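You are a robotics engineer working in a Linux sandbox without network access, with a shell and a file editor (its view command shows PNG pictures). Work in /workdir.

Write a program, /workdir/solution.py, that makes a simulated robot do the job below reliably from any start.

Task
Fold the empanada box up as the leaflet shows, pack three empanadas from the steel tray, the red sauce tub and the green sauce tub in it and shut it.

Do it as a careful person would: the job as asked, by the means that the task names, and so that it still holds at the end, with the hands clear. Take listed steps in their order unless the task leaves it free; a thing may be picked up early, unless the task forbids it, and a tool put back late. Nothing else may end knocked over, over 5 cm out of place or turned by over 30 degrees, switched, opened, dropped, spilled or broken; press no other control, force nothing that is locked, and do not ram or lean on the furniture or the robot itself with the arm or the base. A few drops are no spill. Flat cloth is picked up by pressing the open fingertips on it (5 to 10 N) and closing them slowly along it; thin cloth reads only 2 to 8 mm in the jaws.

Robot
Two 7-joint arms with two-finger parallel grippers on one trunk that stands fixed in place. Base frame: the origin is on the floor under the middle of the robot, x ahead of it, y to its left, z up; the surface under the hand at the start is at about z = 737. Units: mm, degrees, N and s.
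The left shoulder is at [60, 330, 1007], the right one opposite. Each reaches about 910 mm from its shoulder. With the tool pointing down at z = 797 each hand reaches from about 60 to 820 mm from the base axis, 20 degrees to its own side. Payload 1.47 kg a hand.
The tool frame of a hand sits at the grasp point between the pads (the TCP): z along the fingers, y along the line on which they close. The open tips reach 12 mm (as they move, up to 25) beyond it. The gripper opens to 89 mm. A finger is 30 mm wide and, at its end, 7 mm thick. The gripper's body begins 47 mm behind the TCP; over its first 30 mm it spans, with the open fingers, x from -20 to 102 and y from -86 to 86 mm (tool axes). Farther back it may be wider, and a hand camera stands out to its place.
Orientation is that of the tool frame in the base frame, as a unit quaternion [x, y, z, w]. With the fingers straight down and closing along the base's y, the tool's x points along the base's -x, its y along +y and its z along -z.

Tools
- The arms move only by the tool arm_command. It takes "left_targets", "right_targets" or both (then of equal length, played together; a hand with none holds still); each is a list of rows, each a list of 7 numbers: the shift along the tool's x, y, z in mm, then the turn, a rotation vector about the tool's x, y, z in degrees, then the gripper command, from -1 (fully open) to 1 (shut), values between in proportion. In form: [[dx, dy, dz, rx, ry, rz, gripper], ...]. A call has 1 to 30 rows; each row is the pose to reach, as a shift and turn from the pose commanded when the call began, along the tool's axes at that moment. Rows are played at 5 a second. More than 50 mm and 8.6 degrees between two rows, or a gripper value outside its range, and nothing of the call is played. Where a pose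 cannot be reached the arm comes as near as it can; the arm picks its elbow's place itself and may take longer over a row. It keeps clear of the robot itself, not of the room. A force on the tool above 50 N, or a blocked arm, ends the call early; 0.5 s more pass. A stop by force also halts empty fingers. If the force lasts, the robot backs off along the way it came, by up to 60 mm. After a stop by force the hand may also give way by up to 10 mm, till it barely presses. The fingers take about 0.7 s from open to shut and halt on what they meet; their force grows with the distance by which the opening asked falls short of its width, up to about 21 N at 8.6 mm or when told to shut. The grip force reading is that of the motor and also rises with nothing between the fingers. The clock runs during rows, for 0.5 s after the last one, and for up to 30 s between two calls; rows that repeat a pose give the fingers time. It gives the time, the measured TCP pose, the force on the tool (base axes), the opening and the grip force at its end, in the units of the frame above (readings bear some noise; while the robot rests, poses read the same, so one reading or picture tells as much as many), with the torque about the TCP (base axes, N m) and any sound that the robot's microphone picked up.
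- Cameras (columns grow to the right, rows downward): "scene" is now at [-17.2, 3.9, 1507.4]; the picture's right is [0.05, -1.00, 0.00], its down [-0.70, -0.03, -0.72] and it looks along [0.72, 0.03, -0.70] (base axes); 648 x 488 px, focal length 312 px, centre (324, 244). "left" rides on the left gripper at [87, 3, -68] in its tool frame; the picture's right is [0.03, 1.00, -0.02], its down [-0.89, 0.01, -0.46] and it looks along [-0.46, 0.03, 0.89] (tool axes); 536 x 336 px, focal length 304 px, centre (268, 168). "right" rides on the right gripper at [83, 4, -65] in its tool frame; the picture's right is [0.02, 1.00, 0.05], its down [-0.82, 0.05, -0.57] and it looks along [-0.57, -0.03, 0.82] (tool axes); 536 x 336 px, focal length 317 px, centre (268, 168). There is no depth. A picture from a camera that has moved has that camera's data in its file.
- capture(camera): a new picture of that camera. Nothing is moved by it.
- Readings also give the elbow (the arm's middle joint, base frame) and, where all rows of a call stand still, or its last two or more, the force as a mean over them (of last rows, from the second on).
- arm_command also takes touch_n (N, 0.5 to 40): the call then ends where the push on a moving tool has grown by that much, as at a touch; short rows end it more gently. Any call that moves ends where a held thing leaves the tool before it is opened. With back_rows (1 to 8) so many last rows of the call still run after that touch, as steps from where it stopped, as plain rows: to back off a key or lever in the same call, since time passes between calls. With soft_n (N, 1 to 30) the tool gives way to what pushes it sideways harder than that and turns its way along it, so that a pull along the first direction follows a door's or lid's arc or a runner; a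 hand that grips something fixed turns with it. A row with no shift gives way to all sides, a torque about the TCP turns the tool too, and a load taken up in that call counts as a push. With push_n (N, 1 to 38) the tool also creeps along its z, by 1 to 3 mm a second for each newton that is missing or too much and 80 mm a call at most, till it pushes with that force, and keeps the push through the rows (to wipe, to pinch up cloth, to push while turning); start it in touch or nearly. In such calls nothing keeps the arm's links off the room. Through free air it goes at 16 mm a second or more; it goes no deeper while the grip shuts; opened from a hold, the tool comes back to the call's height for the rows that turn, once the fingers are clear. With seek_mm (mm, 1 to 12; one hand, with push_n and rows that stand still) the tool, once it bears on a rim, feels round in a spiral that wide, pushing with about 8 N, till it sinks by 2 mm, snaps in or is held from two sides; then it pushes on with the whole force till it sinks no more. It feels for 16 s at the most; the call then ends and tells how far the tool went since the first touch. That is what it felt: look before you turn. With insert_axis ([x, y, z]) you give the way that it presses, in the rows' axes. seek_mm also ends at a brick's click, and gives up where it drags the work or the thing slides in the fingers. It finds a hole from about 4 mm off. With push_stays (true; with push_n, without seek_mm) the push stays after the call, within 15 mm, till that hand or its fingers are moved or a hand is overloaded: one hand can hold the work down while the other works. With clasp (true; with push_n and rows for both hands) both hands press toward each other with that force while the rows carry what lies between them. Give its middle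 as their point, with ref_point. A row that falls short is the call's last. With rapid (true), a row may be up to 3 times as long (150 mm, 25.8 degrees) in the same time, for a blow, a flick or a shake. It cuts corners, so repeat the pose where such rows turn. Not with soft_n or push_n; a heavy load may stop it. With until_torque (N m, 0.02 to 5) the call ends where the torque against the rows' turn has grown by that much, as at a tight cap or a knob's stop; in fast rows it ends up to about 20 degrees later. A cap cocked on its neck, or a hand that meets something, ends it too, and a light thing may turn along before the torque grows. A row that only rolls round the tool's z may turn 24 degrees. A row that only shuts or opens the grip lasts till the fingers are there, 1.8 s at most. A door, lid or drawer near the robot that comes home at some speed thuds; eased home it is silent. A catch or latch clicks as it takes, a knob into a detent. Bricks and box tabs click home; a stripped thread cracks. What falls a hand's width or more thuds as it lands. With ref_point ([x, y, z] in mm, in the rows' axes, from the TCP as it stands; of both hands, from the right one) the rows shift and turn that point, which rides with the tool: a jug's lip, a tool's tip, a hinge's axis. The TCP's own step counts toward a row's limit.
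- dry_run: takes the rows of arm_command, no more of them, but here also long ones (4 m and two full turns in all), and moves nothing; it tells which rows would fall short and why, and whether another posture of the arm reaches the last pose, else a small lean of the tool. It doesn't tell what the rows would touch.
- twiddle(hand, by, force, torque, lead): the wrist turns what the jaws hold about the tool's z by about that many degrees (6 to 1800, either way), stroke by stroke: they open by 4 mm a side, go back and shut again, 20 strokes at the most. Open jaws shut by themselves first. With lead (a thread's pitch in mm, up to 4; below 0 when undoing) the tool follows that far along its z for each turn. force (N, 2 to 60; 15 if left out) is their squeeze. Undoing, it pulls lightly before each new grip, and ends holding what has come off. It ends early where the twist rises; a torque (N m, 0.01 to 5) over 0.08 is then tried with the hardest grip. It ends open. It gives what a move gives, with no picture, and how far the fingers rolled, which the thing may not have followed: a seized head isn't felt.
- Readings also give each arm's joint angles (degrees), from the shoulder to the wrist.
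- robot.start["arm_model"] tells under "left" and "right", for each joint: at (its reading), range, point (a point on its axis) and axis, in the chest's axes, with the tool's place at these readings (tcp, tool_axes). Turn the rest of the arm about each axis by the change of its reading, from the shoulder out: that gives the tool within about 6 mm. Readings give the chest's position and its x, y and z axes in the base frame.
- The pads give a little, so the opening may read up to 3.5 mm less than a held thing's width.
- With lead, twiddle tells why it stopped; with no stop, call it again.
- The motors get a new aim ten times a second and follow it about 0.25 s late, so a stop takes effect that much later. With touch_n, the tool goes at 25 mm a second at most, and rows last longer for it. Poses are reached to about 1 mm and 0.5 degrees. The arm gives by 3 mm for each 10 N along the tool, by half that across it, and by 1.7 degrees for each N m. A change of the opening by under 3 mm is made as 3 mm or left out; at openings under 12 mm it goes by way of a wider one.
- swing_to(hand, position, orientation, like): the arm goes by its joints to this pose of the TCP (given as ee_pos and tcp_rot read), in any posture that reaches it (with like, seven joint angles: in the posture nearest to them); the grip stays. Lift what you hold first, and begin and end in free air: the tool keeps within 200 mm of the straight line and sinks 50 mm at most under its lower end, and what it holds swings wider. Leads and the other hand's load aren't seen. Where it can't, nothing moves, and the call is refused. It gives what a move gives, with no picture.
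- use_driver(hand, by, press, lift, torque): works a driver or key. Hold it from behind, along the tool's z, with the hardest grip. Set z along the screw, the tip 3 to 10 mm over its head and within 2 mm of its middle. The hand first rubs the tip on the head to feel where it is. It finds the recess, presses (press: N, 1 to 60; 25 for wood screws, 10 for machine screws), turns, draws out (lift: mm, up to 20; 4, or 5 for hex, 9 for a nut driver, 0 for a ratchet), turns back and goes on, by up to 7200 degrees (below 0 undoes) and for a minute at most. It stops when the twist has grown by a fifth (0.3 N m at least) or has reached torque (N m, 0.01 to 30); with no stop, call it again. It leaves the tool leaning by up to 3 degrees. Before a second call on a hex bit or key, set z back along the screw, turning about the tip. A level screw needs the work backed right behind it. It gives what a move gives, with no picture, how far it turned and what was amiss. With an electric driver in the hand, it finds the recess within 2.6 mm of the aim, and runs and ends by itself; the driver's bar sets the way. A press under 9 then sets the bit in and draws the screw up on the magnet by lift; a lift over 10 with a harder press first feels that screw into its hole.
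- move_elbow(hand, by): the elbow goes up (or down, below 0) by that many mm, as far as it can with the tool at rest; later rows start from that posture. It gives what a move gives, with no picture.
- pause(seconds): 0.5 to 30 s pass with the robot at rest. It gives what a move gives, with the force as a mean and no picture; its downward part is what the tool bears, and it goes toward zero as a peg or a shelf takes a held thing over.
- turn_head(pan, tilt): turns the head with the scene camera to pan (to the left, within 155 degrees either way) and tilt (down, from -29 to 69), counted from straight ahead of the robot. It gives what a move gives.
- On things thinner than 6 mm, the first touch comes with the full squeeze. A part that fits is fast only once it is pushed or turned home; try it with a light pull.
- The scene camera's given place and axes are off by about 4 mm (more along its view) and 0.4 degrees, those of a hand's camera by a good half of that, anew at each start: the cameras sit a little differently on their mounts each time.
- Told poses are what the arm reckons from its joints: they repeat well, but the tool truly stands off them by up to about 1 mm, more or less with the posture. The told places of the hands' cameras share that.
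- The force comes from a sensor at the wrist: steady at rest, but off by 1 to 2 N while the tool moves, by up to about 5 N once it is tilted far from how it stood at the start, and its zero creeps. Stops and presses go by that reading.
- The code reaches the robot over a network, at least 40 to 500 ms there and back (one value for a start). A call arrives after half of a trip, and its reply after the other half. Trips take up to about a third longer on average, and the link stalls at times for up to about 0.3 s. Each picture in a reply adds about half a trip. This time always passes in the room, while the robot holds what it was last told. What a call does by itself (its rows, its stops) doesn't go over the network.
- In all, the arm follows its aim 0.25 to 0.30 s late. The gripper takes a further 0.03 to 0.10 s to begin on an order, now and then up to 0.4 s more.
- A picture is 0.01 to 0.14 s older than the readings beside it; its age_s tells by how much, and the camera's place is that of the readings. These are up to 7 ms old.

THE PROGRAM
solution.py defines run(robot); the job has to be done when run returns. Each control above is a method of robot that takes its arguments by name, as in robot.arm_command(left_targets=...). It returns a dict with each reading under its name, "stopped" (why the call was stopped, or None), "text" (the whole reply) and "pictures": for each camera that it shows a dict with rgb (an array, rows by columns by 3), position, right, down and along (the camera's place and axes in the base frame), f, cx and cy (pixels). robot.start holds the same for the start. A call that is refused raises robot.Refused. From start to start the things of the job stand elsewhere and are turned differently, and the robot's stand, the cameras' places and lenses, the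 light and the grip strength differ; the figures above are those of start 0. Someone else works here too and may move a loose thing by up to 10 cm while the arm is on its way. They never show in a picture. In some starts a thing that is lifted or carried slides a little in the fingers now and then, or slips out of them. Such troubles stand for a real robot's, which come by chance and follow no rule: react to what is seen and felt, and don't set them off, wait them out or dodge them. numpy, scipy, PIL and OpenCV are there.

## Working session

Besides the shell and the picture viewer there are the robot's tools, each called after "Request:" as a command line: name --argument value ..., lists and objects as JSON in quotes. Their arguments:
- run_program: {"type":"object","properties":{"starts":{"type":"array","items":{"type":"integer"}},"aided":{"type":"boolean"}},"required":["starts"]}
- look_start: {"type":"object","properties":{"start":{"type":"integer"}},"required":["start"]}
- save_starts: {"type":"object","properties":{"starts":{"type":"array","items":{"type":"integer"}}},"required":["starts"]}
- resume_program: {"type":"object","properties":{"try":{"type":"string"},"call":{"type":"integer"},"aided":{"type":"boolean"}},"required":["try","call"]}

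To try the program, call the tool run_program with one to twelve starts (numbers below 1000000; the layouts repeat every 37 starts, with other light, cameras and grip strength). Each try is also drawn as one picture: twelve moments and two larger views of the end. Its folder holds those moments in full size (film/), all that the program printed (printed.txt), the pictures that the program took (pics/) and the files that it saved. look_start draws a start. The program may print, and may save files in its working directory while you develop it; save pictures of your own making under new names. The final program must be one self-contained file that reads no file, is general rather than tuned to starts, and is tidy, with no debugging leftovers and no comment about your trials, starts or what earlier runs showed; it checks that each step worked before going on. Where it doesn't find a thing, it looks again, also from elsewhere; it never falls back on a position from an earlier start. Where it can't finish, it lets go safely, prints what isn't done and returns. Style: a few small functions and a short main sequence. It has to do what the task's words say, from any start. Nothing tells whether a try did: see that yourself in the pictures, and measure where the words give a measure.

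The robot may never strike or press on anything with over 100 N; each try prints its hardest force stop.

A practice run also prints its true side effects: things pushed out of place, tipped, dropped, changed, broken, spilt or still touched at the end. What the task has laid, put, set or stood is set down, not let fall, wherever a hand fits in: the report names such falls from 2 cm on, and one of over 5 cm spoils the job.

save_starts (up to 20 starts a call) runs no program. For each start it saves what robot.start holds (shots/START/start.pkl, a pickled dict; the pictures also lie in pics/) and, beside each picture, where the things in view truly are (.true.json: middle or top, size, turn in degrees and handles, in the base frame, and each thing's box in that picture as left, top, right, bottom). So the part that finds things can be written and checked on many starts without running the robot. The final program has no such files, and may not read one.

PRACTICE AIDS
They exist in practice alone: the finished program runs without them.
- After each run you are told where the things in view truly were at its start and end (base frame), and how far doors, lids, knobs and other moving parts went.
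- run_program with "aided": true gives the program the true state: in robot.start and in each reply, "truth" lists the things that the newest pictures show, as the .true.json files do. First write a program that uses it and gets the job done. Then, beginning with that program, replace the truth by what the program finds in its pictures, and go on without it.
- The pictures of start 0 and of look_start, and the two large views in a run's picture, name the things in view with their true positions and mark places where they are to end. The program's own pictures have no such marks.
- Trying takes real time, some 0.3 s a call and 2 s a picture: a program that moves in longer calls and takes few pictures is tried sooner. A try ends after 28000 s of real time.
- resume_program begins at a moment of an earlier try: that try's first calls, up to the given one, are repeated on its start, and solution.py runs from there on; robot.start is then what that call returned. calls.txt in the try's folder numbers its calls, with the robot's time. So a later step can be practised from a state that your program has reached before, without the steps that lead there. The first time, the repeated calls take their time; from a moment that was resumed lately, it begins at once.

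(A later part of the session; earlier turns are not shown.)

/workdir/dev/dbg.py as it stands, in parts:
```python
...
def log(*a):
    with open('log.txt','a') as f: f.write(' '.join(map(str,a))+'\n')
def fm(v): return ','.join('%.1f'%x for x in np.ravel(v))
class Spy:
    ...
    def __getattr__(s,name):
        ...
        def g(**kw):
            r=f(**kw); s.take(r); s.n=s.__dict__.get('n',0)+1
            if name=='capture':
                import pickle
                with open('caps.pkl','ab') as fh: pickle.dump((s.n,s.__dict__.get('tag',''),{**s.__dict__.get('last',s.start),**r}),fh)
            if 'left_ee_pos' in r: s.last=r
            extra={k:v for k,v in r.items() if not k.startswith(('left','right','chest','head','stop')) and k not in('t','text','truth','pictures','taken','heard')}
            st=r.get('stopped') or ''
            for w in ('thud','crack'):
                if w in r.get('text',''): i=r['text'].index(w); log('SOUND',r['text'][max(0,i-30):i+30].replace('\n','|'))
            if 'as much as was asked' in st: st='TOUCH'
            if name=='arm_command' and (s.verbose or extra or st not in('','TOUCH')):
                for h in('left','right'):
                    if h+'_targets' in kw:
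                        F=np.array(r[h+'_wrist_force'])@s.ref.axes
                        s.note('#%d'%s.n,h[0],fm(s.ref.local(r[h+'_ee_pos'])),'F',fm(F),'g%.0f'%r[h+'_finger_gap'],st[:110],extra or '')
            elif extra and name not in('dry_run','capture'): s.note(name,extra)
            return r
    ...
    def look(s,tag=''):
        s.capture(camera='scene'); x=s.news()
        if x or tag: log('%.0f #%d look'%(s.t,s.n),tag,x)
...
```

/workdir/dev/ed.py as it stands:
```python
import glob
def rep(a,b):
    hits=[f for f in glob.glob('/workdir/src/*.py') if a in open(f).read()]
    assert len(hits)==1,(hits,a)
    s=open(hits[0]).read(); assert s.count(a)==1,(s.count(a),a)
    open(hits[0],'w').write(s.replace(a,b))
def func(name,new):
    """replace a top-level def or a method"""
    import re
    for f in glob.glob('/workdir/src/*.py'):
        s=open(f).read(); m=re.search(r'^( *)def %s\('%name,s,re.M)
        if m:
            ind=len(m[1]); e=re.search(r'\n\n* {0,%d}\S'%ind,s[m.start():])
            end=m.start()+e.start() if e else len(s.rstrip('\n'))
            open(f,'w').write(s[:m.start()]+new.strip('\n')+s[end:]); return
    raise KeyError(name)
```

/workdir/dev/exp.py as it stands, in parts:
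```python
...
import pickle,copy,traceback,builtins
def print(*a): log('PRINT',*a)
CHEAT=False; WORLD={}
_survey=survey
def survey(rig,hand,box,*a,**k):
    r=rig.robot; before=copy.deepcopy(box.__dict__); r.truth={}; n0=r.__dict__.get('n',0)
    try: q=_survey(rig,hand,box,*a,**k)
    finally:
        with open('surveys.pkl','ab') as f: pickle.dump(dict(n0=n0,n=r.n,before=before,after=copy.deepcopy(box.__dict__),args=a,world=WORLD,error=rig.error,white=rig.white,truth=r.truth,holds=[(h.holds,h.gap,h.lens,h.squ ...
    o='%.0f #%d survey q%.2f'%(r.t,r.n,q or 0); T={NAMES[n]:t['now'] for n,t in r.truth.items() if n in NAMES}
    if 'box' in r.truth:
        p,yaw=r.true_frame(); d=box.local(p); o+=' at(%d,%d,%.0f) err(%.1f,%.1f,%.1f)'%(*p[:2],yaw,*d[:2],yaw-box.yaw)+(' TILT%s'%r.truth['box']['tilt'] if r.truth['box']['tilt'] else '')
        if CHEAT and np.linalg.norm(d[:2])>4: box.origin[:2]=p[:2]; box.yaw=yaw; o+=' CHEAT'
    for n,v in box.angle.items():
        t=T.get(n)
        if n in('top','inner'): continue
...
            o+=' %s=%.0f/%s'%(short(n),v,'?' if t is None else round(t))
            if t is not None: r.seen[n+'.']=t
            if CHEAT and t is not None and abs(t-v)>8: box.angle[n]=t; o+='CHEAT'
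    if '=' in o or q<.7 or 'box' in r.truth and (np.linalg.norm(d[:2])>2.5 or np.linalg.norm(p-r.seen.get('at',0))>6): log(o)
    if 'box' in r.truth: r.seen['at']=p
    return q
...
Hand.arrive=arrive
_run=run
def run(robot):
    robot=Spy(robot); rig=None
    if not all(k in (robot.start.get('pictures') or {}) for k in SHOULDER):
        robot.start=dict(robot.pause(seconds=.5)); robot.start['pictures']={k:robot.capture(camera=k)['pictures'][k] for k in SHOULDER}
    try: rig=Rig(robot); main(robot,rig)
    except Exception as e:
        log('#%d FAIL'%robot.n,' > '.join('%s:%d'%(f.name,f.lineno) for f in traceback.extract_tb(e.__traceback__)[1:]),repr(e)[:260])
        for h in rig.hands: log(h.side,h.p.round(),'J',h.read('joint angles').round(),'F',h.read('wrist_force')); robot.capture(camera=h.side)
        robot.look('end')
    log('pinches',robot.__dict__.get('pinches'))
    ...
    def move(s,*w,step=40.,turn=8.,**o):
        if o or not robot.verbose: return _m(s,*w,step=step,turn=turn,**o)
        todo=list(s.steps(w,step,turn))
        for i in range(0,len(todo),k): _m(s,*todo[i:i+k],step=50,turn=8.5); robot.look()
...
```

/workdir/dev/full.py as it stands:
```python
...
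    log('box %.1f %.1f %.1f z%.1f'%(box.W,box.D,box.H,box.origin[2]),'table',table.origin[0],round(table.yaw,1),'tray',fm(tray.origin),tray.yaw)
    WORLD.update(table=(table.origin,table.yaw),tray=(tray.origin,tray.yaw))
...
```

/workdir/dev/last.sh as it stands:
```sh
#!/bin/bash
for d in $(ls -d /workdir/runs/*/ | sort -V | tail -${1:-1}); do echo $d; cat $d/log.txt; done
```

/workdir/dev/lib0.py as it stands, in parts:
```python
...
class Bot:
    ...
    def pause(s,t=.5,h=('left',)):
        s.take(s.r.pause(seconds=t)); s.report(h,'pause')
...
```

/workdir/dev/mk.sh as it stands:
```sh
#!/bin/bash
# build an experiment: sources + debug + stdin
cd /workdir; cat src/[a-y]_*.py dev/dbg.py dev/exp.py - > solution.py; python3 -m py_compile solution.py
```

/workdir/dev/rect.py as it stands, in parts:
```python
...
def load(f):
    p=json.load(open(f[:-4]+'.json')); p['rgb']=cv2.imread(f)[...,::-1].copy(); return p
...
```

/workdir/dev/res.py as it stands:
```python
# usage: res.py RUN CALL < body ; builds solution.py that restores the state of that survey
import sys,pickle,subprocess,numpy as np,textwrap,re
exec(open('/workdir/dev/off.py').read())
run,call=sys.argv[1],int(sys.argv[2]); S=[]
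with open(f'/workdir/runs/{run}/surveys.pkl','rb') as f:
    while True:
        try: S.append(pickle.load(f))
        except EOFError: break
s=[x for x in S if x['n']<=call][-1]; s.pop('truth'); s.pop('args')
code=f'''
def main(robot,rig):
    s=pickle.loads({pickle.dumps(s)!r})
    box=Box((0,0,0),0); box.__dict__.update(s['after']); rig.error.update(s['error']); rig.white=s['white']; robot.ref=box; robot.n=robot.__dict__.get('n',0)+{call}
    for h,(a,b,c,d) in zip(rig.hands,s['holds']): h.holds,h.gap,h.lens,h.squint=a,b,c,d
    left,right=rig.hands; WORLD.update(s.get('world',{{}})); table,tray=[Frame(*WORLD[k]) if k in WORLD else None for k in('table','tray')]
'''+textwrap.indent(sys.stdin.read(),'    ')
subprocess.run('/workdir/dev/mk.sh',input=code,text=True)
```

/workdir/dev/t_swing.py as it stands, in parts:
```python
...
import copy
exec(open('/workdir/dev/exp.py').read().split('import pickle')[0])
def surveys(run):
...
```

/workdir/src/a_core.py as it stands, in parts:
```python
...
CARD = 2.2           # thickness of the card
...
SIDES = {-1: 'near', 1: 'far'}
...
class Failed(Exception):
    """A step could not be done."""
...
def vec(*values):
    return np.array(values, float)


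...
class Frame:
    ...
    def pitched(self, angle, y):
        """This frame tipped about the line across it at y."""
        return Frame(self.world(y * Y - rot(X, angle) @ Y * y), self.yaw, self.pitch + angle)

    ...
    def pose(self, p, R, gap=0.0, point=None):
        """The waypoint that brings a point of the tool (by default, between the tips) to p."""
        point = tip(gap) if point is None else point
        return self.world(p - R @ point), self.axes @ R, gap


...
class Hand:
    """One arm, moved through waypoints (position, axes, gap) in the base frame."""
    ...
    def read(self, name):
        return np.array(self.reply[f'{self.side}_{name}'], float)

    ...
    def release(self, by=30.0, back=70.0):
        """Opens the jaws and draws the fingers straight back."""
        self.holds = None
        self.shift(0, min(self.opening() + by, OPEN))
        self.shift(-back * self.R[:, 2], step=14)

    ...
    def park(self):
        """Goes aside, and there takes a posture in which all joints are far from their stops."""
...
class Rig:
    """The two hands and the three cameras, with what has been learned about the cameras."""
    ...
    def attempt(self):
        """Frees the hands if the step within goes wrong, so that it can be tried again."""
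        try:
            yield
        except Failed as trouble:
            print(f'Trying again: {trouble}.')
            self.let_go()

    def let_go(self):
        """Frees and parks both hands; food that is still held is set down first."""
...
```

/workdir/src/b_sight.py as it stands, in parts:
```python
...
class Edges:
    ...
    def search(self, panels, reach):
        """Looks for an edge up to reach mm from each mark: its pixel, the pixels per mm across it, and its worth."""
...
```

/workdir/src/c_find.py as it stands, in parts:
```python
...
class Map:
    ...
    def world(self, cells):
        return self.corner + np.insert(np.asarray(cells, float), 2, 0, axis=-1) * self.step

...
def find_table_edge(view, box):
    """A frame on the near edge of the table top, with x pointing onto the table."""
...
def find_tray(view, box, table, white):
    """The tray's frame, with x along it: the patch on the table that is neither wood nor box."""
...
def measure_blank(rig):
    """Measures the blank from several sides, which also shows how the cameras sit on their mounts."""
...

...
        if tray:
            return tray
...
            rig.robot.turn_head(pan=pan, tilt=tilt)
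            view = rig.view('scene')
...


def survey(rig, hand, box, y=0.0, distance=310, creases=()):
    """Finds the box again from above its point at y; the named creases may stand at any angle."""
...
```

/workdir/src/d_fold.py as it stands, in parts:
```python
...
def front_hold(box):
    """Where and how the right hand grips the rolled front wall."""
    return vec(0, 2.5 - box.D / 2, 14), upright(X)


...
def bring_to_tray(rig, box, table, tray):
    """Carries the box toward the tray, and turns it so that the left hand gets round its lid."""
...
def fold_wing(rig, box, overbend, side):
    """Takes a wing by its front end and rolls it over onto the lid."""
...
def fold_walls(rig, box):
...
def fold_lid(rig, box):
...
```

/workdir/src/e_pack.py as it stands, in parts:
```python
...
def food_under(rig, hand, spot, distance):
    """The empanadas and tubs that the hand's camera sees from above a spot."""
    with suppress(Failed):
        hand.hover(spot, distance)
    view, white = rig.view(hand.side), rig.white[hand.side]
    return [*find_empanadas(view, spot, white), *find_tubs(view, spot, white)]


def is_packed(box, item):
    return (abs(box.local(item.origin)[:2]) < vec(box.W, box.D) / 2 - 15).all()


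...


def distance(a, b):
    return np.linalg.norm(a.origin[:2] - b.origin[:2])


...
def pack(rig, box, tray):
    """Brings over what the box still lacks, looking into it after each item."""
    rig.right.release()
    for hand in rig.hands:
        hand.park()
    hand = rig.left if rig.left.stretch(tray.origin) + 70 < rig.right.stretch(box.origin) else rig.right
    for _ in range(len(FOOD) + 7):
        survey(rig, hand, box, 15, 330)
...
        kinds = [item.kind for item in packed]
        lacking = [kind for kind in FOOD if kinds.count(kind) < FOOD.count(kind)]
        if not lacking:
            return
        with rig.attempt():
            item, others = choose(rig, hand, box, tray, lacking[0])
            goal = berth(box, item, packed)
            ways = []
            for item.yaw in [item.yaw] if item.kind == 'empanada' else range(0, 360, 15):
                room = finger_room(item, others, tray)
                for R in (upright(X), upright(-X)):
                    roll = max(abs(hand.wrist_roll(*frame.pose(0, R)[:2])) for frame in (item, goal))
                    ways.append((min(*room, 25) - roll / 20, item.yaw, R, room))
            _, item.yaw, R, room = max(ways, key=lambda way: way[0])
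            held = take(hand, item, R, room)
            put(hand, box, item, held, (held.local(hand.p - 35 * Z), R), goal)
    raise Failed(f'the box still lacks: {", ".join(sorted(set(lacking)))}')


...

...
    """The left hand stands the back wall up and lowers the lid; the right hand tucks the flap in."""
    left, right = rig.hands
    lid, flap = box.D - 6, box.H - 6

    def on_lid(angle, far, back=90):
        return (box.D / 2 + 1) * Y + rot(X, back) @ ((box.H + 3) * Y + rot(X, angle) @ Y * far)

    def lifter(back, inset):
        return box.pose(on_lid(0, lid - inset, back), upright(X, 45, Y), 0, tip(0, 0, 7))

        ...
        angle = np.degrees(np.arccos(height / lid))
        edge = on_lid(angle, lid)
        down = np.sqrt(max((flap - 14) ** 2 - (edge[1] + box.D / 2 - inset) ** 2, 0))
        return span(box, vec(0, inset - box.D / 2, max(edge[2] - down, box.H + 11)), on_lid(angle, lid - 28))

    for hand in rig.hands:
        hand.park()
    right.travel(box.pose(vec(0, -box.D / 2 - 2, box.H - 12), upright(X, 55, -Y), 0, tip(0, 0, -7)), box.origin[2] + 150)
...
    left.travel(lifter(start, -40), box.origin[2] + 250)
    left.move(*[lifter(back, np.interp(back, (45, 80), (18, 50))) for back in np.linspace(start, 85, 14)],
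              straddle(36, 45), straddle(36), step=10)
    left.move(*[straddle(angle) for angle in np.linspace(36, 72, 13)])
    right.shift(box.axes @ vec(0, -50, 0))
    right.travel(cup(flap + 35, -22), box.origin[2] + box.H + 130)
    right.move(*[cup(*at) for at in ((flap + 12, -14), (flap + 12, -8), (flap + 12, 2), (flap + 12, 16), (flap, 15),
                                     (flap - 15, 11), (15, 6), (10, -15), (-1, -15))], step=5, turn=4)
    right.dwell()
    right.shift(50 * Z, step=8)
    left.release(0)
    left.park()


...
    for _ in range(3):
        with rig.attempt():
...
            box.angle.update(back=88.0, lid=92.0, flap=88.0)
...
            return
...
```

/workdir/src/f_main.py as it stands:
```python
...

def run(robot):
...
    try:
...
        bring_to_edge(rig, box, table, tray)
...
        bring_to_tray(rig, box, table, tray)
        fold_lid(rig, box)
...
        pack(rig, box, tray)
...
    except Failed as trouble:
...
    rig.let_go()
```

View /workdir/pics/a.png

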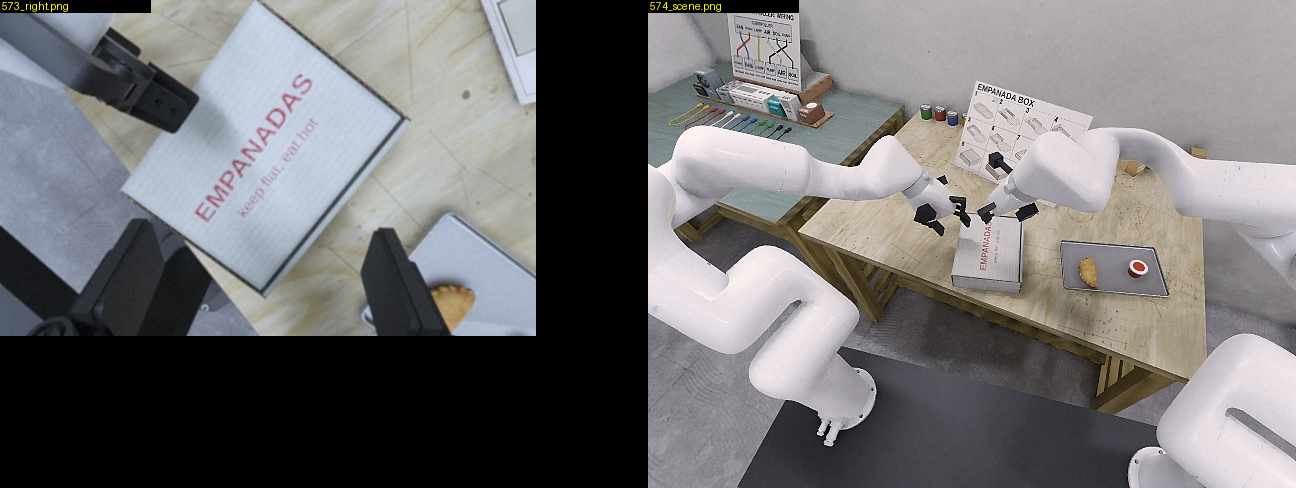

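```bash
cd /workdir && cat > /tmp/e.py <<'EOF'
exec(open('dev/ed.py').read())
rep('''    left.release(0)
    box.angle.update(back=88.0, lid=92.0, flap=88.0)
''','''    left.release(0)
    left.park()


def shut(rig, box):
    """Shuts the lid until it stays down and hides the food."""
    back = box.angle['back'] + min(box.angle['lid'], 0)
    for _ in range(3):
        with rig.attempt():
            shut_lid(rig, box, back)
            box.angle.update(back=88.0, lid=92.0, flap=88.0)
        survey(rig, rig.right, box, -40, 330, ('lid',))
        if 84 < box.angle['lid'] < 104 and not packed_food(rig, rig.right, box):
            return
    raise Failed('the lid did not stay down')
''')
rep("def shut_lid(rig, box):","def shut_lid(rig, box, slope):")
rep("on_lid(box.angle['lid'], lid - inset, back)","on_lid(0, lid - inset, back)")
rep("""    start = box.angle['back'] - 12
""","""    start = slope - 12
""")
rep('''def distance(a, b):''','''def packed_food(rig, hand, box):
    return [item for item in food_under(rig, hand, box.world(vec(20, 15, CARD)), 328) if is_packed(box, item)]


def distance(a, b):''')
rep('''        packed = [item for item in food_under(rig, hand, box.world(vec(20, 15, CARD)), 328) if is_packed(box, item)]
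''','''        packed = packed_food(rig, hand, box)
''')
rep('''def survey(rig''','''def look_for_tray(rig, view, box, table):
    for pan in (-15, -30, 0, None):
        tray = find_tray(view, box, table, rig.white['scene'])
        if tray:
            return tray
        if pan is not None:
            pan_before, tilt = rig.robot.pause(seconds=0.5)['head pan, tilt']
            rig.robot.turn_head(pan=pan, tilt=tilt)
            view = rig.view('scene')
            rig.robot.turn_head(pan=pan_before, tilt=tilt)
    raise Failed('the tray was not found')


def survey(rig''')
open('src/f_main.py','w').write('''# ---------------------------------------------------------------- the job

def run(robot):
    rig, undone = Rig(robot), 'folded, packed or shut'
    try:
        box, scene = measure_blank(rig)
        table = find_table_edge(scene, box)
        tray = look_for_tray(rig, scene, box, table)
        bring_to_edge(rig, box, table, tray)
        fold_walls(rig, box)
        bring_to_tray(rig, box, table, tray)
        fold_lid(rig, box)
        undone = 'packed or shut'
        pack(rig, box, tray)
        undone = 'shut'
        shut(rig, box)
    except Failed as trouble:
        print(f'The box is not {undone}: {trouble}.')
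    rig.let_go()
''')
s=open('dev/exp.py').read()
s=s.replace("def run(robot):\n","_run=run\ndef run(robot):\n")
open('dev/exp.py','w').write(s)
open('dev/full.py','w').write('''_bte=bring_to_edge
def bring_to_edge(rig,box,table,tray):
    rig.robot.ref=box
    log('box %.1f %.1f %.1f z%.1f'%(box.W,box.D,box.H,box.origin[2]),'table',table.origin[0],round(table.yaw,1),'tray',fm(tray.origin),tray.yaw)
    WORLD.update(table=(table.origin,table.yaw),tray=(tray.origin,tray.yaw))
    _bte(rig,box,table,tray)
def main(robot,rig): _run(robot); robot.look('end')
''')
EOF
grep -q "def shut(" src/e_pack.py || python3 /tmp/e.py; python3 -c "
import pickle; print([k for k in pickle.load(open('/workdir/shots/0/start.pkl','rb')) if 'head' in k])"
python3 - <<'EOF'
s=open('/workdir/dev/exp.py').read()
s=s.replace("if (len(a)>2 and n in a[2][:1]) or (t is not None and (abs(t-v)>6 or abs(t-r.seen.get(n+'.',0))>6)):","if (len(a)>2 and n in a[2][:1] and (n in('lid','back') or abs(v-before['angle'][n])>5)) or (t is not None and abs(t-v)>7.5):")
s=s.replace("'TILT' in o or q<.8","q<.7").replace("r.seen.get('at',0))>4","r.seen.get('at',0))>6")
open('/workdir/dev/exp.py','w').write(s)
EOF
dev/mk.sh < dev/full.py
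```

```text
['head pan, tilt']
```

Request:
run_program --starts '[0,1,2,3,8]' --aided true

```text
start 0: the program ran to its end; ended at 924 s after 456 calls; force stops 0; side effects: none; picture: runs/064_start0/film.png
truly, at the start (base frame, mm): empanada box middle [548.0, 227.0, 738.0], turned -10.0 degrees; empanada middle [579.0, -161.0, 755.0], turned -111.0 degrees; empanada box inside top [548.0, 228.0, 739.0], turned -10.0 degrees; empanada middle [715.0, -198.0, 755.0], turned -110.0 degrees; empanada middle [636.0, -212.0, 755.0], turned -120.0 degrees; sauce tub middle [495.0, -203.0, 755.0], turned -88.0 degrees; sauce tub middle [521.0, -99.0, 755.0], turned -156.0 degrees; empanada box left side middle [416.0, 249.0, 738.0], turned to 0.0 degrees (shut 90.0, open 0.0); empanada box left front ear middle [396.0, 128.0, 738.0], turned to -0.0 degrees (shut 90.0, open 0.0); empanada box front wall middle [527.0, 104.0, 738.0], turned to -0.0 degrees (shut 90.0, open 0.0); empanada box wall top middle [522.0, 74.0, 738.0], turned to -0.0 degrees (shut 90.0, open 0.0); empanada box inner wall middle [516.0, 45.0, 738.0], turned to -0.0 degrees (shut 90.0, open 0.0); steel tray middle [615.0, -180.0, 743.0], turned -104.0 degrees; empanada box left back ear middle [437.0, 370.0, 738.0], turned to 0.0 degrees (shut 90.0, open 0.0); empanada box back wall middle [569.0, 349.0, 738.0], turned to -0.0 degrees (shut 90.0, open 0.0); empanada box right side middle [679.0, 204.0, 738.0], turned to 0.0 degrees (shut 90.0, open 0.0)
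truly, at the end (base frame, mm): empanada box middle [491.0, 110.0, 738.0], turned 5.0 degrees; empanada box inside top [491.0, 111.0, 739.0], turned 5.0 degrees
truly, parts that move: empanada box left side turns from 90 (shut) to 0 (open) degrees: 0 at the start, 0 to 153.2 on the way, 90 at the end; empanada box left front ear turns from 90 (shut) to 0 (open) degrees: -0 at the start, -41.2 to 146.1 on the way, 89.6 at the end; empanada box front wall turns from 90 (shut) to 0 (open) degrees: -0 at the start, -9.4 to 90.5 on the way, 89.5 at the end; empanada box wall top turns from 90 (shut) to 0 (open) degrees: -0 at the start, -3.3 to 96.7 on the way, 86.6 at the end; empanada box inner wall turns from 90 (shut) to 0 (open) degrees: -0 at the start, -2.7 to 104.8 on the way, 92.6 at the end; empanada box left back ear turns from 90 (shut) to 0 (open) degrees: 0 at the start, -41.3 to 152.4 on the way, 89.5 at the end; empanada box back wall turns from 90 (shut) to 0 (open) degrees: -0 at the start, -4.1 to 90.4 on the way, 87.9 at the end; empanada box right side turns from 90 (shut) to 0 (open) degrees: 0 at the start, 0 to 144.1 on the way, 89.9 at the end

start 1: the program ran to its end; ended at 760 s after 356 calls; force stops 1, the hardest at 50 N; side effects: none; picture: runs/064_start1/film.png
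truly, at the start (base frame, mm): empanada box middle [519.0, 191.0, 740.0], turned -44.0 degrees; empanada middle [506.0, -228.0, 758.0], turned 58.0 degrees; empanada box inside top [520.0, 192.0, 741.0], turned -44.0 degrees; empanada middle [398.0, -142.0, 758.0], turned 60.0 degrees; empanada middle [438.0, -202.0, 758.0], turned 51.0 degrees; sauce tub middle [597.0, -226.0, 757.0], turned -89.0 degrees; sauce tub middle [534.0, -298.0, 757.0], turned 111.0 degrees; steel tray middle [475.0, -204.0, 745.0], turned 56.0 degrees; empanada box wall top middle [408.0, 77.0, 740.0], turned to -0.0 degrees (shut 90.0, open 0.0); empanada box front wall middle [429.0, 99.0, 740.0], turned to -0.0 degrees (shut 90.0, open 0.0); empanada box left front ear middle [335.0, 193.0, 740.0], turned to -0.0 degrees (shut 90.0, open 0.0); empanada box inner wall middle [386.0, 56.0, 740.0], turned to -0.0 degrees (shut 90.0, open 0.0); empanada box left side middle [424.0, 284.0, 740.0], turned to 0.0 degrees (shut 90.0, open 0.0); empanada box right front ear middle [525.0, 7.0, 740.0], turned to -0.0 degrees (shut 90.0, open 0.0); empanada box right side middle [614.0, 98.0, 740.0], turned to 0.0 degrees (shut 90.0, open 0.0); empanada box back wall middle [609.0, 283.0, 740.0], turned to -0.0 degrees (shut 90.0, open 0.0)
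truly, at the end (base frame, mm): empanada box middle [438.0, 106.0, 740.0], turned 2.0 degrees; empanada middle [506.0, -228.0, 758.0], turned 58.0 degrees; empanada box inside top [438.0, 107.0, 741.0], turned 2.0 degrees; empanada middle [398.0, -142.0, 758.0], turned 60.0 degrees; empanada middle [438.0, -202.0, 758.0], turned 51.0 degrees; sauce tub middle [597.0, -226.0, 757.0], turned -89.0 degrees; sauce tub middle [534.0, -298.0, 757.0], turned 111.0 degrees; empanada box lid flap middle [426.0, 477.0, 751.0], turned to -30.0 degrees (shut 90.0, open 0.0); empanada box left lid wing middle [329.0, 358.0, 777.0], turned to 91.9 degrees (shut 90.0, open 0.0); empanada box lid middle [429.0, 359.0, 754.0], turned to -2.7 degrees (shut 90.0, open 0.0); empanada box right lid wing middle [530.0, 364.0, 777.0], turned to 92.2 degrees (shut 90.0, open 0.0)
truly, parts that move: empanada box wall top turns from 90 (shut) to 0 (open) degrees: -0 at the start, -3.5 to 90.8 on the way, 86.9 at the end; empanada box front wall turns from 90 (shut) to 0 (open) degrees: -0 at the start, -10 to 90.5 on the way, 89.5 at the end; empanada box left front ear turns from 90 (shut) to 0 (open) degrees: -0 at the start, -33 to 146.5 on the way, 89.6 at the end; empanada box inner wall turns from 90 (shut) to 0 (open) degrees: -0 at the start, -2.9 to 100.8 on the way, 92.4 at the end; empanada box left side turns from 90 (shut) to 0 (open) degrees: 0 at the start, 0 to 151.4 on the way, 90 at the end; empanada box right front ear turns from 90 (shut) to 0 (open) degrees: -0 at the start, -4 to 147.2 on the way, 89.6 at the end; empanada box right side turns from 90 (shut) to 0 (open) degrees: 0 at the start, -0.1 to 144.1 on the way, 90 at the end; empanada box back wall turns from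 90 (shut) to 0 (open) degrees: -0 at the start, -4.6 to 90.4 on the way, 7 at the end

start 2: the program ran to its end; ended at 1079 s after 515 calls; force stops 3, the hardest at 79 N; side effects: none; picture: runs/064_start2/film.png
truly, at the start (base frame, mm): empanada box middle [558.0, 212.0, 731.0], turned 21.0 degrees; empanada middle [563.0, -126.0, 748.0], turned 109.0 degrees; empanada box inside top [558.0, 213.0, 732.0], turned 21.0 degrees; empanada middle [628.0, -108.0, 748.0], turned -67.0 degrees; empanada middle [507.0, -171.0, 748.0], turned 137.0 degrees; sauce tub middle [457.0, -228.0, 750.0], turned -146.0 degrees; sauce tub middle [433.0, -132.0, 750.0], turned 95.0 degrees; empanada box left side middle [441.0, 167.0, 731.0], turned to 0.0 degrees (shut 90.0, open 0.0); empanada box left front ear middle [485.0, 54.0, 731.0], turned to -0.0 degrees (shut 90.0, open 0.0); empanada box left back ear middle [397.0, 282.0, 731.0], turned to 0.0 degrees (shut 90.0, open 0.0); empanada box front wall middle [604.0, 95.0, 731.0], turned to -0.0 degrees (shut 90.0, open 0.0); empanada box wall top middle [615.0, 65.0, 731.0], turned to -0.0 degrees (shut 90.0, open 0.0); empanada box back wall middle [513.0, 329.0, 731.0], turned to -0.0 degrees (shut 90.0, open 0.0); empanada box inner wall middle [626.0, 36.0, 731.0], turned to -0.0 degrees (shut 90.0, open 0.0); steel tray middle [535.0, -134.0, 737.0], turned -67.0 degrees; empanada box right side middle [676.0, 257.0, 731.0], turned to 0.0 degrees (shut 90.0, open 0.0)
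truly, at the end (base frame, mm): empanada box middle [458.0, 129.0, 731.0], turned 4.0 degrees; empanada middle [509.0, 166.0, 746.0], turned 93.0 degrees; empanada box inside top [457.0, 130.0, 732.0], turned 4.0 degrees; empanada middle [400.0, 158.0, 746.0], turned -89.0 degrees; empanada middle [460.0, 84.0, 746.0], turned 2.0 degrees; sauce tub middle [457.0, 140.0, 748.0], turned -52.0 degrees; sauce tub middle [451.0, 194.0, 748.0], turned -171.0 degrees; empanada box lid flap middle [432.0, 490.0, 743.0], turned to -30.4 degrees (shut 90.0, open 0.0); empanada box left lid wing middle [349.0, 371.0, 770.0], turned to 93.2 degrees (shut 90.0, open 0.0); empanada box right lid wing middle [531.0, 383.0, 770.0], turned to 93.3 degrees (shut 90.0, open 0.0); empanada box lid middle [440.0, 375.0, 746.0], turned to -1.2 degrees (shut 90.0, open 0.0)
truly, parts that move: empanada box left side turns from 90 (shut) to 0 (open) degrees: 0 at the start, 0 to 154.8 on the way, 90 at the end; empanada box left front ear turns from 90 (shut) to 0 (open) degrees: -0 at the start, -47.7 to 146.4 on the way, 89.6 at the end; empanada box left back ear turns from 90 (shut) to 0 (open) degrees: 0 at the start, -47.4 to 149.8 on the way, 88.5 at the end; empanada box front wall turns from 90 (shut) to 0 (open) degrees: -0 at the start, -9 to 90.4 on the way, 89.5 at the end; empanada box wall top turns from 90 (shut) to 0 (open) degrees: -0 at the start, -2.9 to 88 on the way, 87.3 at the end; empanada box back wall turns from 90 (shut) to 0 (open) degrees: -0 at the start, -4.5 to 90.4 on the way, 6.1 at the end; empanada box inner wall turns from 90 (shut) to 0 (open) degrees: -0 at the start, -2.3 to 99.3 on the way, 91.9 at the end; empanada box right side turns from 90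 (shut) to 0 (open) degrees: 0 at the start, 0 to 144.2 on the way, 90 at the end

start 3: the program ran to its end; ended at 855 s after 373 calls; force stops 1, the hardest at 54 N; side effects: none; picture: runs/064_start3/film.png
truly, at the start (base frame, mm): empanada box middle [612.0, 233.0, 735.0], turned -7.0 degrees; empanada middle [523.0, -111.0, 753.0], turned -6.0 degrees; empanada box inside top [612.0, 235.0, 736.0], turned -7.0 degrees; empanada middle [506.0, -247.0, 753.0], turned 175.0 degrees; empanada middle [529.0, -177.0, 753.0], turned -175.0 degrees; sauce tub middle [587.0, -59.0, 753.0], turned -43.0 degrees; sauce tub middle [502.0, -42.0, 753.0], turned 96.0 degrees; empanada box left side middle [469.0, 252.0, 735.0], turned to 0.0 degrees (shut 90.0, open 0.0); empanada box left front ear middle [453.0, 125.0, 735.0], turned to -0.0 degrees (shut 90.0, open 0.0); steel tray middle [522.0, -155.0, 739.0], turned 172.0 degrees; empanada box left back ear middle [486.0, 376.0, 735.0], turned to 0.0 degrees (shut 90.0, open 0.0); empanada box front wall middle [596.0, 108.0, 735.0], turned to -0.0 degrees (shut 90.0, open 0.0); empanada box wall top middle [592.0, 77.0, 735.0], turned to -0.0 degrees (shut 90.0, open 0.0); empanada box inner wall middle [588.0, 47.0, 735.0], turned to -0.0 degrees (shut 90.0, open 0.0); empanada box back wall middle [628.0, 359.0, 735.0], turned to -0.0 degrees (shut 90.0, open 0.0); empanada box left lid wing middle [511.0, 503.0, 735.0], turned to 0.0 degrees (shut 90.0, open 0.0)
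truly, at the end (base frame, mm): empanada box middle [533.0, 222.0, 735.0], turned 11.0 degrees; empanada middle [523.0, -111.0, 753.0], turned -6.0 degrees; empanada box inside top [533.0, 224.0, 736.0], turned 11.0 degrees; empanada middle [506.0, -247.0, 753.0], turned 175.0 degrees; empanada middle [529.0, -177.0, 753.0], turned -175.0 degrees; sauce tub middle [587.0, -59.0, 753.0], turned -43.0 degrees; sauce tub middle [502.0, -42.0, 753.0], turned 96.0 degrees; empanada box left lid wing middle [372.0, 448.0, 769.0], turned to 84.3 degrees (shut 90.0, open 0.0); empanada box lid flap middle [462.0, 583.0, 744.0], turned to -24.0 degrees (shut 90.0, open 0.0); empanada box lid middle [485.0, 467.0, 746.0], turned to -2.3 degrees (shut 90.0, open 0.0); empanada box right lid wing middle [593.0, 491.0, 769.0], turned to 92.2 degrees (shut 90.0, open 0.0); empanada box left back ear middle [430.0, 301.0, 763.0], turned to 89.0 degrees (shut 90.0, open 0.0)
truly, parts that move: empanada box left side turns from 90 (shut) to 0 (open) degrees: 0 at the start, 0 to 151.4 on the way, 89.9 at the end; empanada box left front ear turns from 90 (shut) to 0 (open) degrees: -0 at the start, -32.7 to 146.4 on the way, 89.6 at the end; empanada box left back ear turns from 90 (shut) to 0 (open) degrees: 0 at the start, -32.8 to 151 on the way, 89 at the end; empanada box front wall turns from 90 (shut) to 0 (open) degrees: -0 at the start, -9.8 to 90.5 on the way, 89.5 at the end; empanada box wall top turns from 90 (shut) to 0 (open) degrees: -0 at the start, -3.5 to 96.9 on the way, 86.3 at the end; empanada box inner wall turns from 90 (shut) to 0 (open) degrees: -0 at the start, -2.9 to 104.7 on the way, 92.9 at the end; empanada box back wall turns from 90 (shut) to 0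 (open) degrees: -0 at the start, -4.3 to 90.4 on the way, 5.8 at the end; empanada box left lid wing turns from 90 (shut) to 0 (open) degrees: 0 at the start, -14.8 to 146.7 on the way, 84.3 at the end

start 8: the program ran to its end; ended at 704 s after 331 calls; force stops 0; side effects: none; picture: runs/064_start8/film.png
truly, at the start (base frame, mm): empanada box middle [432.0, 319.0, 734.0], turned 19.0 degrees; empanada middle [499.0, -57.0, 751.0], turned -72.0 degrees; empanada box inside top [432.0, 320.0, 735.0], turned 19.0 degrees; empanada middle [440.0, -97.0, 751.0], turned 110.0 degrees; empanada middle [361.0, -97.0, 751.0], turned 124.0 degrees; sauce tub middle [572.0, -132.0, 752.0], turned -146.0 degrees; sauce tub middle [565.0, -18.0, 752.0], turned -107.0 degrees; steel tray middle [469.0, -91.0, 739.0], turned 101.0 degrees; empanada box front wall middle [473.0, 198.0, 734.0], turned to -0.0 degrees (shut 90.0, open 0.0); empanada box right side middle [554.0, 360.0, 734.0], turned to 0.0 degrees (shut 90.0, open 0.0); empanada box wall top middle [483.0, 168.0, 734.0], turned to -0.0 degrees (shut 90.0, open 0.0); empanada box left side middle [310.0, 278.0, 734.0], turned to 0.0 degrees (shut 90.0, open 0.0); empanada box back wall middle [391.0, 441.0, 734.0], turned to -0.0 degrees (shut 90.0, open 0.0); empanada box right front ear middle [594.0, 243.0, 734.0], turned to -0.0 degrees (shut 90.0, open 0.0); empanada box inner wall middle [493.0, 138.0, 734.0], turned to -0.0 degrees (shut 90.0, open 0.0); empanada box left front ear middle [350.0, 160.0, 734.0], turned to -0.0 degrees (shut 90.0, open 0.0)
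truly, at the end (base frame, mm): empanada box middle [363.0, 170.0, 734.0], turned 5.0 degrees; empanada middle [499.0, -57.0, 751.0], turned -72.0 degrees; empanada box inside top [363.0, 171.0, 735.0], turned 5.0 degrees; empanada middle [440.0, -97.0, 751.0], turned 110.0 degrees; empanada middle [361.0, -97.0, 751.0], turned 124.0 degrees; sauce tub middle [572.0, -132.0, 752.0], turned -146.0 degrees; sauce tub middle [565.0, -18.0, 752.0], turned -107.0 degrees; empanada box right lid wing middle [434.0, 433.0, 770.0], turned to 93.1 degrees (shut 90.0, open 0.0); empanada box lid flap middle [329.0, 540.0, 743.0], turned to -24.7 degrees (shut 90.0, open 0.0); empanada box lid middle [340.0, 421.0, 746.0], turned to -2.3 degrees (shut 90.0, open 0.0); empanada box left lid wing middle [220.0, 414.0, 746.0], turned to -0.5 degrees (shut 90.0, open 0.0)
truly, parts that move: empanada box front wall turns from 90 (shut) to 0 (open) degrees: -0 at the start, -9.7 to 90.4 on the way, 89.5 at the end; empanada box right side turns from 90 (shut) to 0 (open) degrees: 0 at the start, 0 to 143.8 on the way, 90 at the end; empanada box wall top turns from 90 (shut) to 0 (open) degrees: -0 at the start, -3.1 to 91.7 on the way, 86.7 at the end; empanada box left side turns from 90 (shut) to 0 (open) degrees: 0 at the start, 0 to 151.7 on the way, 89.8 at the end; empanada box back wall turns from 90 (shut) to 0 (open) degrees: -0 at the start, -4.7 to 90.4 on the way, 6 at the end; empanada box right front ear turns from 90 (shut) to 0 (open) degrees: -0 at the start, -3.9 to 146.2 on the way, 89.6 at the end; empanada box inner wall turns from 90 (shut) to 0 (open) degrees: -0 at the start, -2.4 to 101.6 on the way, 92.6 at the end; empanada box left front ear turns from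 90 (shut) to 0 (open) degrees: -0 at the start, -33.7 to 147.4 on the way, 89.6 at the end
```

```bash
cd /workdir && dev/last.sh 5 | cut -c1-200
```

```text
/workdir/runs/064_start0/
box 209.9 190.7 56.0 z736.2 table 367.0 11.4 tray 615.2,-181.6,744.2 -18
105 #49 survey q0.99 at(464,309,5) err(0.5,0.0,0.2)
124 #62 survey q0.98 at(453,313,9) err(0.6,0.5,0.3)
384 #177 survey q0.92 at(491,108,5) err(0.1,0.2,-0.1)
462 #206 survey q0.90 at(491,109,5) err(0.7,0.0,-0.2) back=28/29
#273 take empanada room 31.3,15.9 err 0.1,0.2 w0.9
   grip 49.9/52.9 6.4N
#301 take empanada room 51.8,13.2 err -0.1,0.2 w0.4
   grip 49.4/52.9 6.6N
#327 take empanada room 50.9,0.0 err -0.1,-0.9 w2.3
PRINT Trying again: a finger did not get down beside the empanada.
#351 take empanada room 51.4,0.0 err -0.1,-0.1 w1.3
   grip 50.3/52.9 4.6N
#377 take red tub room 55.3,55.1 err 0.2,-0.4 w-0.7
   grip 43.3/47.9 8.6N
#400 take green tub room 55.3,55.3 err -0.4,-0.6 w-0.5
   grip 43.5/47.6 7.8N
905 #444 survey q0.90 at(491,110,5) err(-0.1,-1.2,-0.3) lid=89/93
924 #456 look end bw=88 box(491,110,738)y5 t0 fw=90 iw=93 lbe=90 lfe=90 llw=92 ls=90 l=93 lf=87 rbe=90 rfe=90 rlw=92 rs=90 wt=87
pinches [2.0, 2.0, 2.0, 6.4, 6.4, 2.0, 2.0, 2.0]
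/workdir/runs/064_start1/
box 209.4 200.0 56.3 z739.2 table 276.0 -9.8 tray 470.6,-209.7,747.2 -36
106 #49 survey q0.96 at(484,236,-22) err(0.3,-0.2,-0.1)
125 #62 survey q0.98 at(468,241,-14) err(-0.1,0.1,0.5)
400 #191 survey q0.95 at(437,104,2) err(-0.0,-0.3,0.1)
478 #220 survey q0.94 at(438,105,2) err(-0.4,0.2,0.1) back=25/26
519 #236 survey q0.82 at(438,105,2) err(0.2,0.1,0.1) fw=107/?
PRINT Trying again: the left hand did not get hold of the panel.
554 #254 survey q0.78 at(438,104,2) err(-0.4,-0.6,0.2) flap=70/-30 nw=-12/0 fw=100/92
616 #278 l -0.0,444.9,154.5 F -0.3,0.5,0.7 g55 stopped in row 7 (left hand): the arm was blocked; the commanded pose is now the measured one {'the left wrist leant on something, up to 36 N': ''} box(4
PRINT Trying again: the left hand could not go on: stopped in row 7 (left hand): the arm was blocked; the commanded pose is now the measured one.
618 #279 r -0.4,-98.5,38.6 F 0.2,-0.0,0.1 g16  {'the left wrist leant on something, up to 8 N': ''} iw=92 wt=87
619 #280 r -0.1,-98.6,108.7 F -0.2,-0.3,0.2 g16  {'the left wrist leant on something, up to 9 N': ''} 
620 #281 l -0.2,444.7,154.2 F -0.3,0.6,0.3 g65  {'the left wrist leant on something, up to 9 N': ''} 
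621 #282 l -0.0,447.3,154.0 F -0.4,0.6,0.6 g65 stopped in row 2 (left hand): the arm was blocked; the commanded pose is now the measured one {'the left wrist leant on something, up to 26 N': ''} 
626 #283 l -37.1,454.8,377.3 F -0.4,-0.1,0.2 g89  {'the left wrist leant on something, up to 4 N': ''} 
653 #297 l -0.3,446.6,148.9 F -0.5,0.6,0.6 g56 stopped in row 7 (left hand): the arm was blocked; the commanded pose is now the measured one {'the left wrist leant on something, up to 95 N': ''} bw=7 
PRINT Trying again: the left hand could not go on: stopped in row 7 (left hand): the arm was blocked; the commanded pose is now the measured one.
658 #301 l -0.3,451.0,148.9 F -0.4,0.8,0.7 g66 stopped in row 2 (left hand): the arm was blocked; the commanded pose is now the measured one {'the left wrist leant on something, up to 16 N': ''} iw=92
690 #316 l -0.5,444.9,149.0 F -0.4,0.6,0.6 g55 stopped in row 7 (left hand): the force on the tool passed its limit at 50 N (the readings are from after the  {'the left wrist leant on something, up to
PRINT Trying again: the left hand could not go on: stopped in row 7 (left hand): the force on the tool passed its limit at 50 N (the readings are from after the stop); the commanded pose is now the me
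692 #317 r 0.0,-97.9,38.6 F 0.1,-0.2,0.3 g16  {'the left wrist leant on something, up to 4 N': ''} iw=92 wt=87
696 #320 l -0.5,454.4,148.0 F -0.7,0.6,0.7 g65 stopped in row 3 (left hand): the arm was blocked; the commanded pose is now the measured one {'the left wrist leant on something, up to 27 N': ''} 
700 #321 l -34.9,456.4,377.4 F -1.1,0.4,0.2 g89  {'the left wrist leant on something, up to 6 N': ''} 
729 #335 l -0.4,445.3,149.2 F -0.8,0.5,1.0 g55 stopped in row 7 (left hand): the arm was blocked; the commanded pose is now the measured one {'the left wrist leant on something, up to 19 N': ''} box(4
PRINT Trying again: the left hand could not go on: stopped in row 7 (left hand): the arm was blocked; the commanded pose is now the measured one.
730 #336 r -0.6,-96.9,38.2 F 0.2,-0.2,0.2 g16  {'the left wrist leant on something, up to 5 N': ''} iw=92 wt=87
734 #339 l -0.7,448.3,148.8 F -0.6,0.6,0.8 g65 stopped in row 2 (left hand): the arm was blocked; the commanded pose is now the measured one {'the left wrist leant on something, up to 16 N': ''} 
738 #340 l -34.5,456.2,377.5 F -0.5,0.0,0.2 g87  {'the left wrist leant on something, up to 4 N': ''} 
PRINT The box is not folded, packed or shut: the flap did not stay folded.
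759 #356 look end 
pinches [2.0, 2.0, 2.0, 6.2, 6.2, 2.0, 0.0, 6.2, 2.0, 6.2, 6.2, 6.2]
/workdir/runs/064_start2/
box 192.4 192.1 58.3 z729.4 table 342.0 10.6 tray 538.5,-134.0,737.4 24
108 #49 survey q0.94 at(422,325,10) err(0.5,0.3,0.0)
392 #165 survey q0.90 at(458,124,4) err(-0.0,0.8,0.1)
473 #194 survey q0.91 at(459,123,4) err(0.2,-0.1,-0.0) back=26/?
569 #230 l 1.2,433.5,114.8 F 1.9,1.5,0.6 g56 stopped in row 9 (left hand): the arm was blocked; the commanded pose is now the measured one {'the left forearm leant on something, up to 24 N': ''} box(4
PRINT Trying again: the left hand could not go on: stopped in row 9 (left hand): the arm was blocked; the commanded pose is now the measured one.
570 #231 r -0.7,-94.5,38.4 F -0.1,0.5,0.0 g16  {'the left forearm leant on something, up to 5 N': ''} box(459,123,731)y4 t0
572 #232 r -1.4,-93.3,108.3 F 0.1,0.4,-0.3 g16  {'the left forearm leant on something, up to 6 N': ''} 
573 #233 l 0.9,433.4,115.0 F 2.0,1.5,0.4 g66  {'the left forearm leant on something, up to 5 N': ''} 
574 #234 l 1.6,441.4,114.6 F 1.7,1.7,0.3 g66 stopped in row 3 (left hand): the arm was blocked; the commanded pose is now the measured one {'the left forearm leant on something, up to 24 N': ''} 
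579 #235 l -40.3,440.1,387.7 F -0.2,0.1,-0.2 g87  {'the left forearm leant on something, up to 7 N': ''} 
592 #242 survey q0.83 at(459,123,4) err(0.4,-0.2,-0.1) flap=32/-31
PRINT Trying again: the left hand did not get hold of the panel.
634 #263 survey q0.81 at(458,123,4) err(0.1,-0.1,-0.5) flap=67/-31
#282 take empanada room 14.8,24.8 err 0.8,0.1 w-0.0
   grip 51.0/52.8 3.8N
#307 take empanada room 11.0,52.3 err 0.3,0.3 w0.3
   grip 51.3/52.5 3.3N
#333 take empanada room 52.4,1.0 err 0.3,-0.3 w0.3
PRINT Trying again: a finger did not get down beside the empanada.
#357 take empanada room 52.4,6.2 err 0.3,-0.6 w0.1
PRINT Trying again: a finger did not get down beside the empanada.
#381 take empanada room 52.4,12.8 err 0.3,-0.7 w0.2
   grip 51.2/52.8 3.2N
#406 take red tub room 56.8,51.4 err 0.2,-0.1 w0.4
   grip 40.4/44.7 12.7N
#429 take green tub room 56.6,56.6 err -0.3,-0.2 w0.7
   grip 40.7/44.7 10.9N
958 #454 l 0.4,403.3,19.9 F -0.2,1.1,3.0 g0 stopped in row 10 (left hand): the force on the tool passed its limit at 57 N (the readings are from after the  box(458,124,731)y4 t0 lbe=88 llw=93 l=-1 lf=
PRINT Trying again: the left hand could not go on: stopped in row 10 (left hand): the force on the tool passed its limit at 57 N (the readings are from after the stop); the commanded pose is now the m
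978 #466 survey q0.84 at(458,126,4) err(0.5,0.8,-0.2) lid=-3/?
1000 #474 l 0.5,405.3,20.0 F -1.7,0.0,5.1 g0 stopped in row 10 (left hand): the force on the tool passed its limit at 66 N (the readings are from after the  box(458,126,731)y4 t0
PRINT Trying again: the left hand could not go on: stopped in row 10 (left hand): the force on the tool passed its limit at 66 N (the readings are from after the stop); the commanded pose is now the m
1021 #486 survey q0.85 at(458,127,4) err(0.5,0.3,-0.1) lid=-3/?
1042 #494 l -0.0,404.6,20.0 F -1.2,-0.8,4.2 g1 stopped in row 10 (left hand): the force on the tool passed its limit at 79 N (the readings are from after the  box(458,127,731)y4 t0
PRINT Trying again: the left hand could not go on: stopped in row 10 (left hand): the force on the tool passed its limit at 79 N (the readings are from after the stop); the commanded pose is now the m
1064 #506 survey q0.85 at(458,129,4) err(0.9,0.4,-0.1) lid=0/?
PRINT The box is not shut: the lid did not stay down.
1079 #515 look end box(458,129,731)y4 t0
pinches [2.0, 2.0, 2.0, 6.4, 6.4, 2.0, 2.0, 6.4, 0.0]
/workdir/runs/064_start3/
box 231.1 196.5 56.0 z734.4 table 351.0 -13.0 tray 525.6,-146.2,742.4 84
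109 #49 survey q0.99 at(569,253,-13) err(-1.3,-0.1,-0.8)
406 #178 survey q0.97 at(538,165,14) err(-0.5,-0.2,-0.1)
488 #207 survey q0.95 at(538,167,14) err(-0.8,-0.1,-0.1) back=23/24
541 #225 survey q0.96 at(538,168,14) err(-1.1,-0.6,-0.2) back=24/25
585 #241 survey q0.93 at(538,169,14) err(-0.7,0.4,-0.4) fw=100/?
PRINT Trying again: the left hand did not get hold of the panel.
627 #260 survey q0.86 at(541,156,14) err(-1.5,-0.8,-0.2) flap=62/-26 nw=-15/1
660 #271 l -68.9,322.2,56.6 F -0.0,-0.5,7.4 g3 stopped in row 10 (left hand): the force on the tool passed its limit at 54 N (the readings are from after the  bw=6 box(544,159,739)y14 t1 fw=90 iw=93 l
PRINT Trying again: the left hand could not go on: stopped in row 10 (left hand): the force on the tool passed its limit at 54 N (the readings are from after the stop); the commanded pose is now the m
686 #284 survey q0.47 at(533,222,11) err(-0.5,54.6,-2.1) nw=57/84
PRINT Trying again: the right hand did not get hold of the front wall.
717 #300 survey q0.48 at(533,222,11) err(-1.5,45.5,-0.5) lid=-10/-2 nw=105/84
PRINT Trying again: the right hand did not get hold of the front wall.
748 #316 survey q0.53 at(533,222,11) err(-1.5,44.1,-0.4) nw=106/84
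PRINT Trying again: the right hand did not get hold of the front wall.
779 #332 survey q0.53 at(533,222,11) err(-2.3,44.5,-0.5) nw=106/84
PRINT Trying again: the right hand did not get hold of the front wall.
810 #348 survey q0.53 at(533,222,11) err(-1.3,43.7,-0.3) nw=106/84
PRINT Trying again: the right hand did not get hold of the front wall.
842 #364 survey q0.55 at(533,222,11) err(-1.3,43.9,-0.5) nw=106/84
PRINT The box is not folded, packed or shut: the flap did not stay folded.
854 #373 look end box(533,222,735)y11 t0 llw=84 l=-2 lf=-24 wt=86
pinches [2.2, 2.2, 2.2, 6.5, 6.5, 2.2, 0.0, 6.5, 2.2, 0.0, 0.0, 0.0, 0.0, 0.0]
/workdir/runs/064_start8/
box 199.6 197.9 58.3 z732.8 table 226.0 1.0 tray 472.7,-90.0,740.8 12
100 #50 survey q0.94 at(363,357,4) err(-0.0,-1.2,0.2)
374 #178 survey q0.95 at(363,165,4) err(0.5,-1.3,-0.0)
452 #207 survey q0.94 at(364,166,4) err(-0.4,-0.8,0.2) back=24/?
500 #225 survey q0.93 at(366,167,4) err(0.1,-0.5,0.2) back=24/?
538 #241 survey q0.64 at(366,167,4) err(0.1,-0.6,-0.2) fw=103/?
PRINT Trying again: the left hand did not get hold of the panel.
569 #259 survey q0.70 at(366,167,4) err(1.4,-1.0,-0.1) back=23/7 flap=99/-29 nw=-32/0 fw=103/93
PRINT Trying again: the left hand did not get hold of the panel.
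609 #280 survey q0.72 at(365,168,4) err(0.8,-1.2,-0.8) back=23/7 flap=98/-29 nw=-32/0 fw=102/93
PRINT Trying again: the left hand did not get hold of the panel.
651 #301 survey q0.71 at(364,170,5) err(0.1,-1.0,-0.1) back=22/7 flap=99/-29 nw=-29/0 fw=102/93
PRINT Trying again: the left hand did not get hold of the panel.
693 #322 survey q0.70 at(363,170,5) err(-0.0,-1.5,-0.6) back=22/6 flap=99/-25 nw=-29/0 fw=102/93
PRINT The box is not folded, packed or shut: the near wing did not stay folded.
703 #331 look end bw=6 box(363,170,734)y5 t0 lbe=90 ls=90 l=-2 lf=-25 rbe=89 rlw=93 rs=90
pinches [1.9, 1.9, 1.9, 6.5, 6.5, 1.9, 0.0, 6.5, 0.0, 6.5, 0.0, 6.5, 0.0]
```

```bash
cd /workdir && python3 - <<'EOF'
s=open('/workdir/dev/dbg.py').read()
s=s.replace("            st=r.get('stopped') or ''","            extra={k:v for k,v in extra.items() if not re.search(r'up to \\d N',k)}\n            st=r.get('stopped') or ''").replace("st[:110],extra or ''","st[11:75],*extra")
open('/workdir/dev/dbg.py','w').write(s)
s=open('/workdir/dev/exp.py').read()
s=s.replace("def print(*a): log('PRINT',*a)","def print(a): log('PRINT',a.replace('Trying again: ','')[:75])")
open('/workdir/dev/exp.py','w').write(s)
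EOF
python3 dev/res.py 064_start8 207 <<'EOF'
def st(tag):
    robot.truth={}
    for c in ('scene','right','left'): robot.capture(camera=c)
    T=robot.truth; log(tag,[T.get(k,{}).get('now') for k in('back wall','lid','lid flap','right lid wing','left lid wing')],T.get('box',{}).get('tilt'))
st('start')
for k in range(2): robot.pause(seconds=30); st('wait')
a0=0
for a in (10,20,30,40,20,0,20):
    right.move(*[box.pitched(x,-box.D/2).pose(*front_hold(box)) for x in np.linspace(a0,a,8)]); a0=a; robot.pause(seconds=2); st(a)
f=box.pitched(20,-box.D/2); box.origin,box.pitch=f.origin,f.pitch
survey(rig,left,box,box.D,460,('back',))
Hand.dwell=lambda s:(st('dwell0'),robot.pause(seconds=7),st('dwell1'))
_p=Hand.pinch
Hand.pinch=lambda s,*a:(st('before pinch'),_p(s,*a),st('pinched'))
for side in (1,-1):
    fold_wing(rig,box,152,side); st('wing'); box.angle[SIDES[side]+' wing']=90
    survey(rig,left,box,box.D,460,('back','flap'))
EOF
```

```text
(no output)
```

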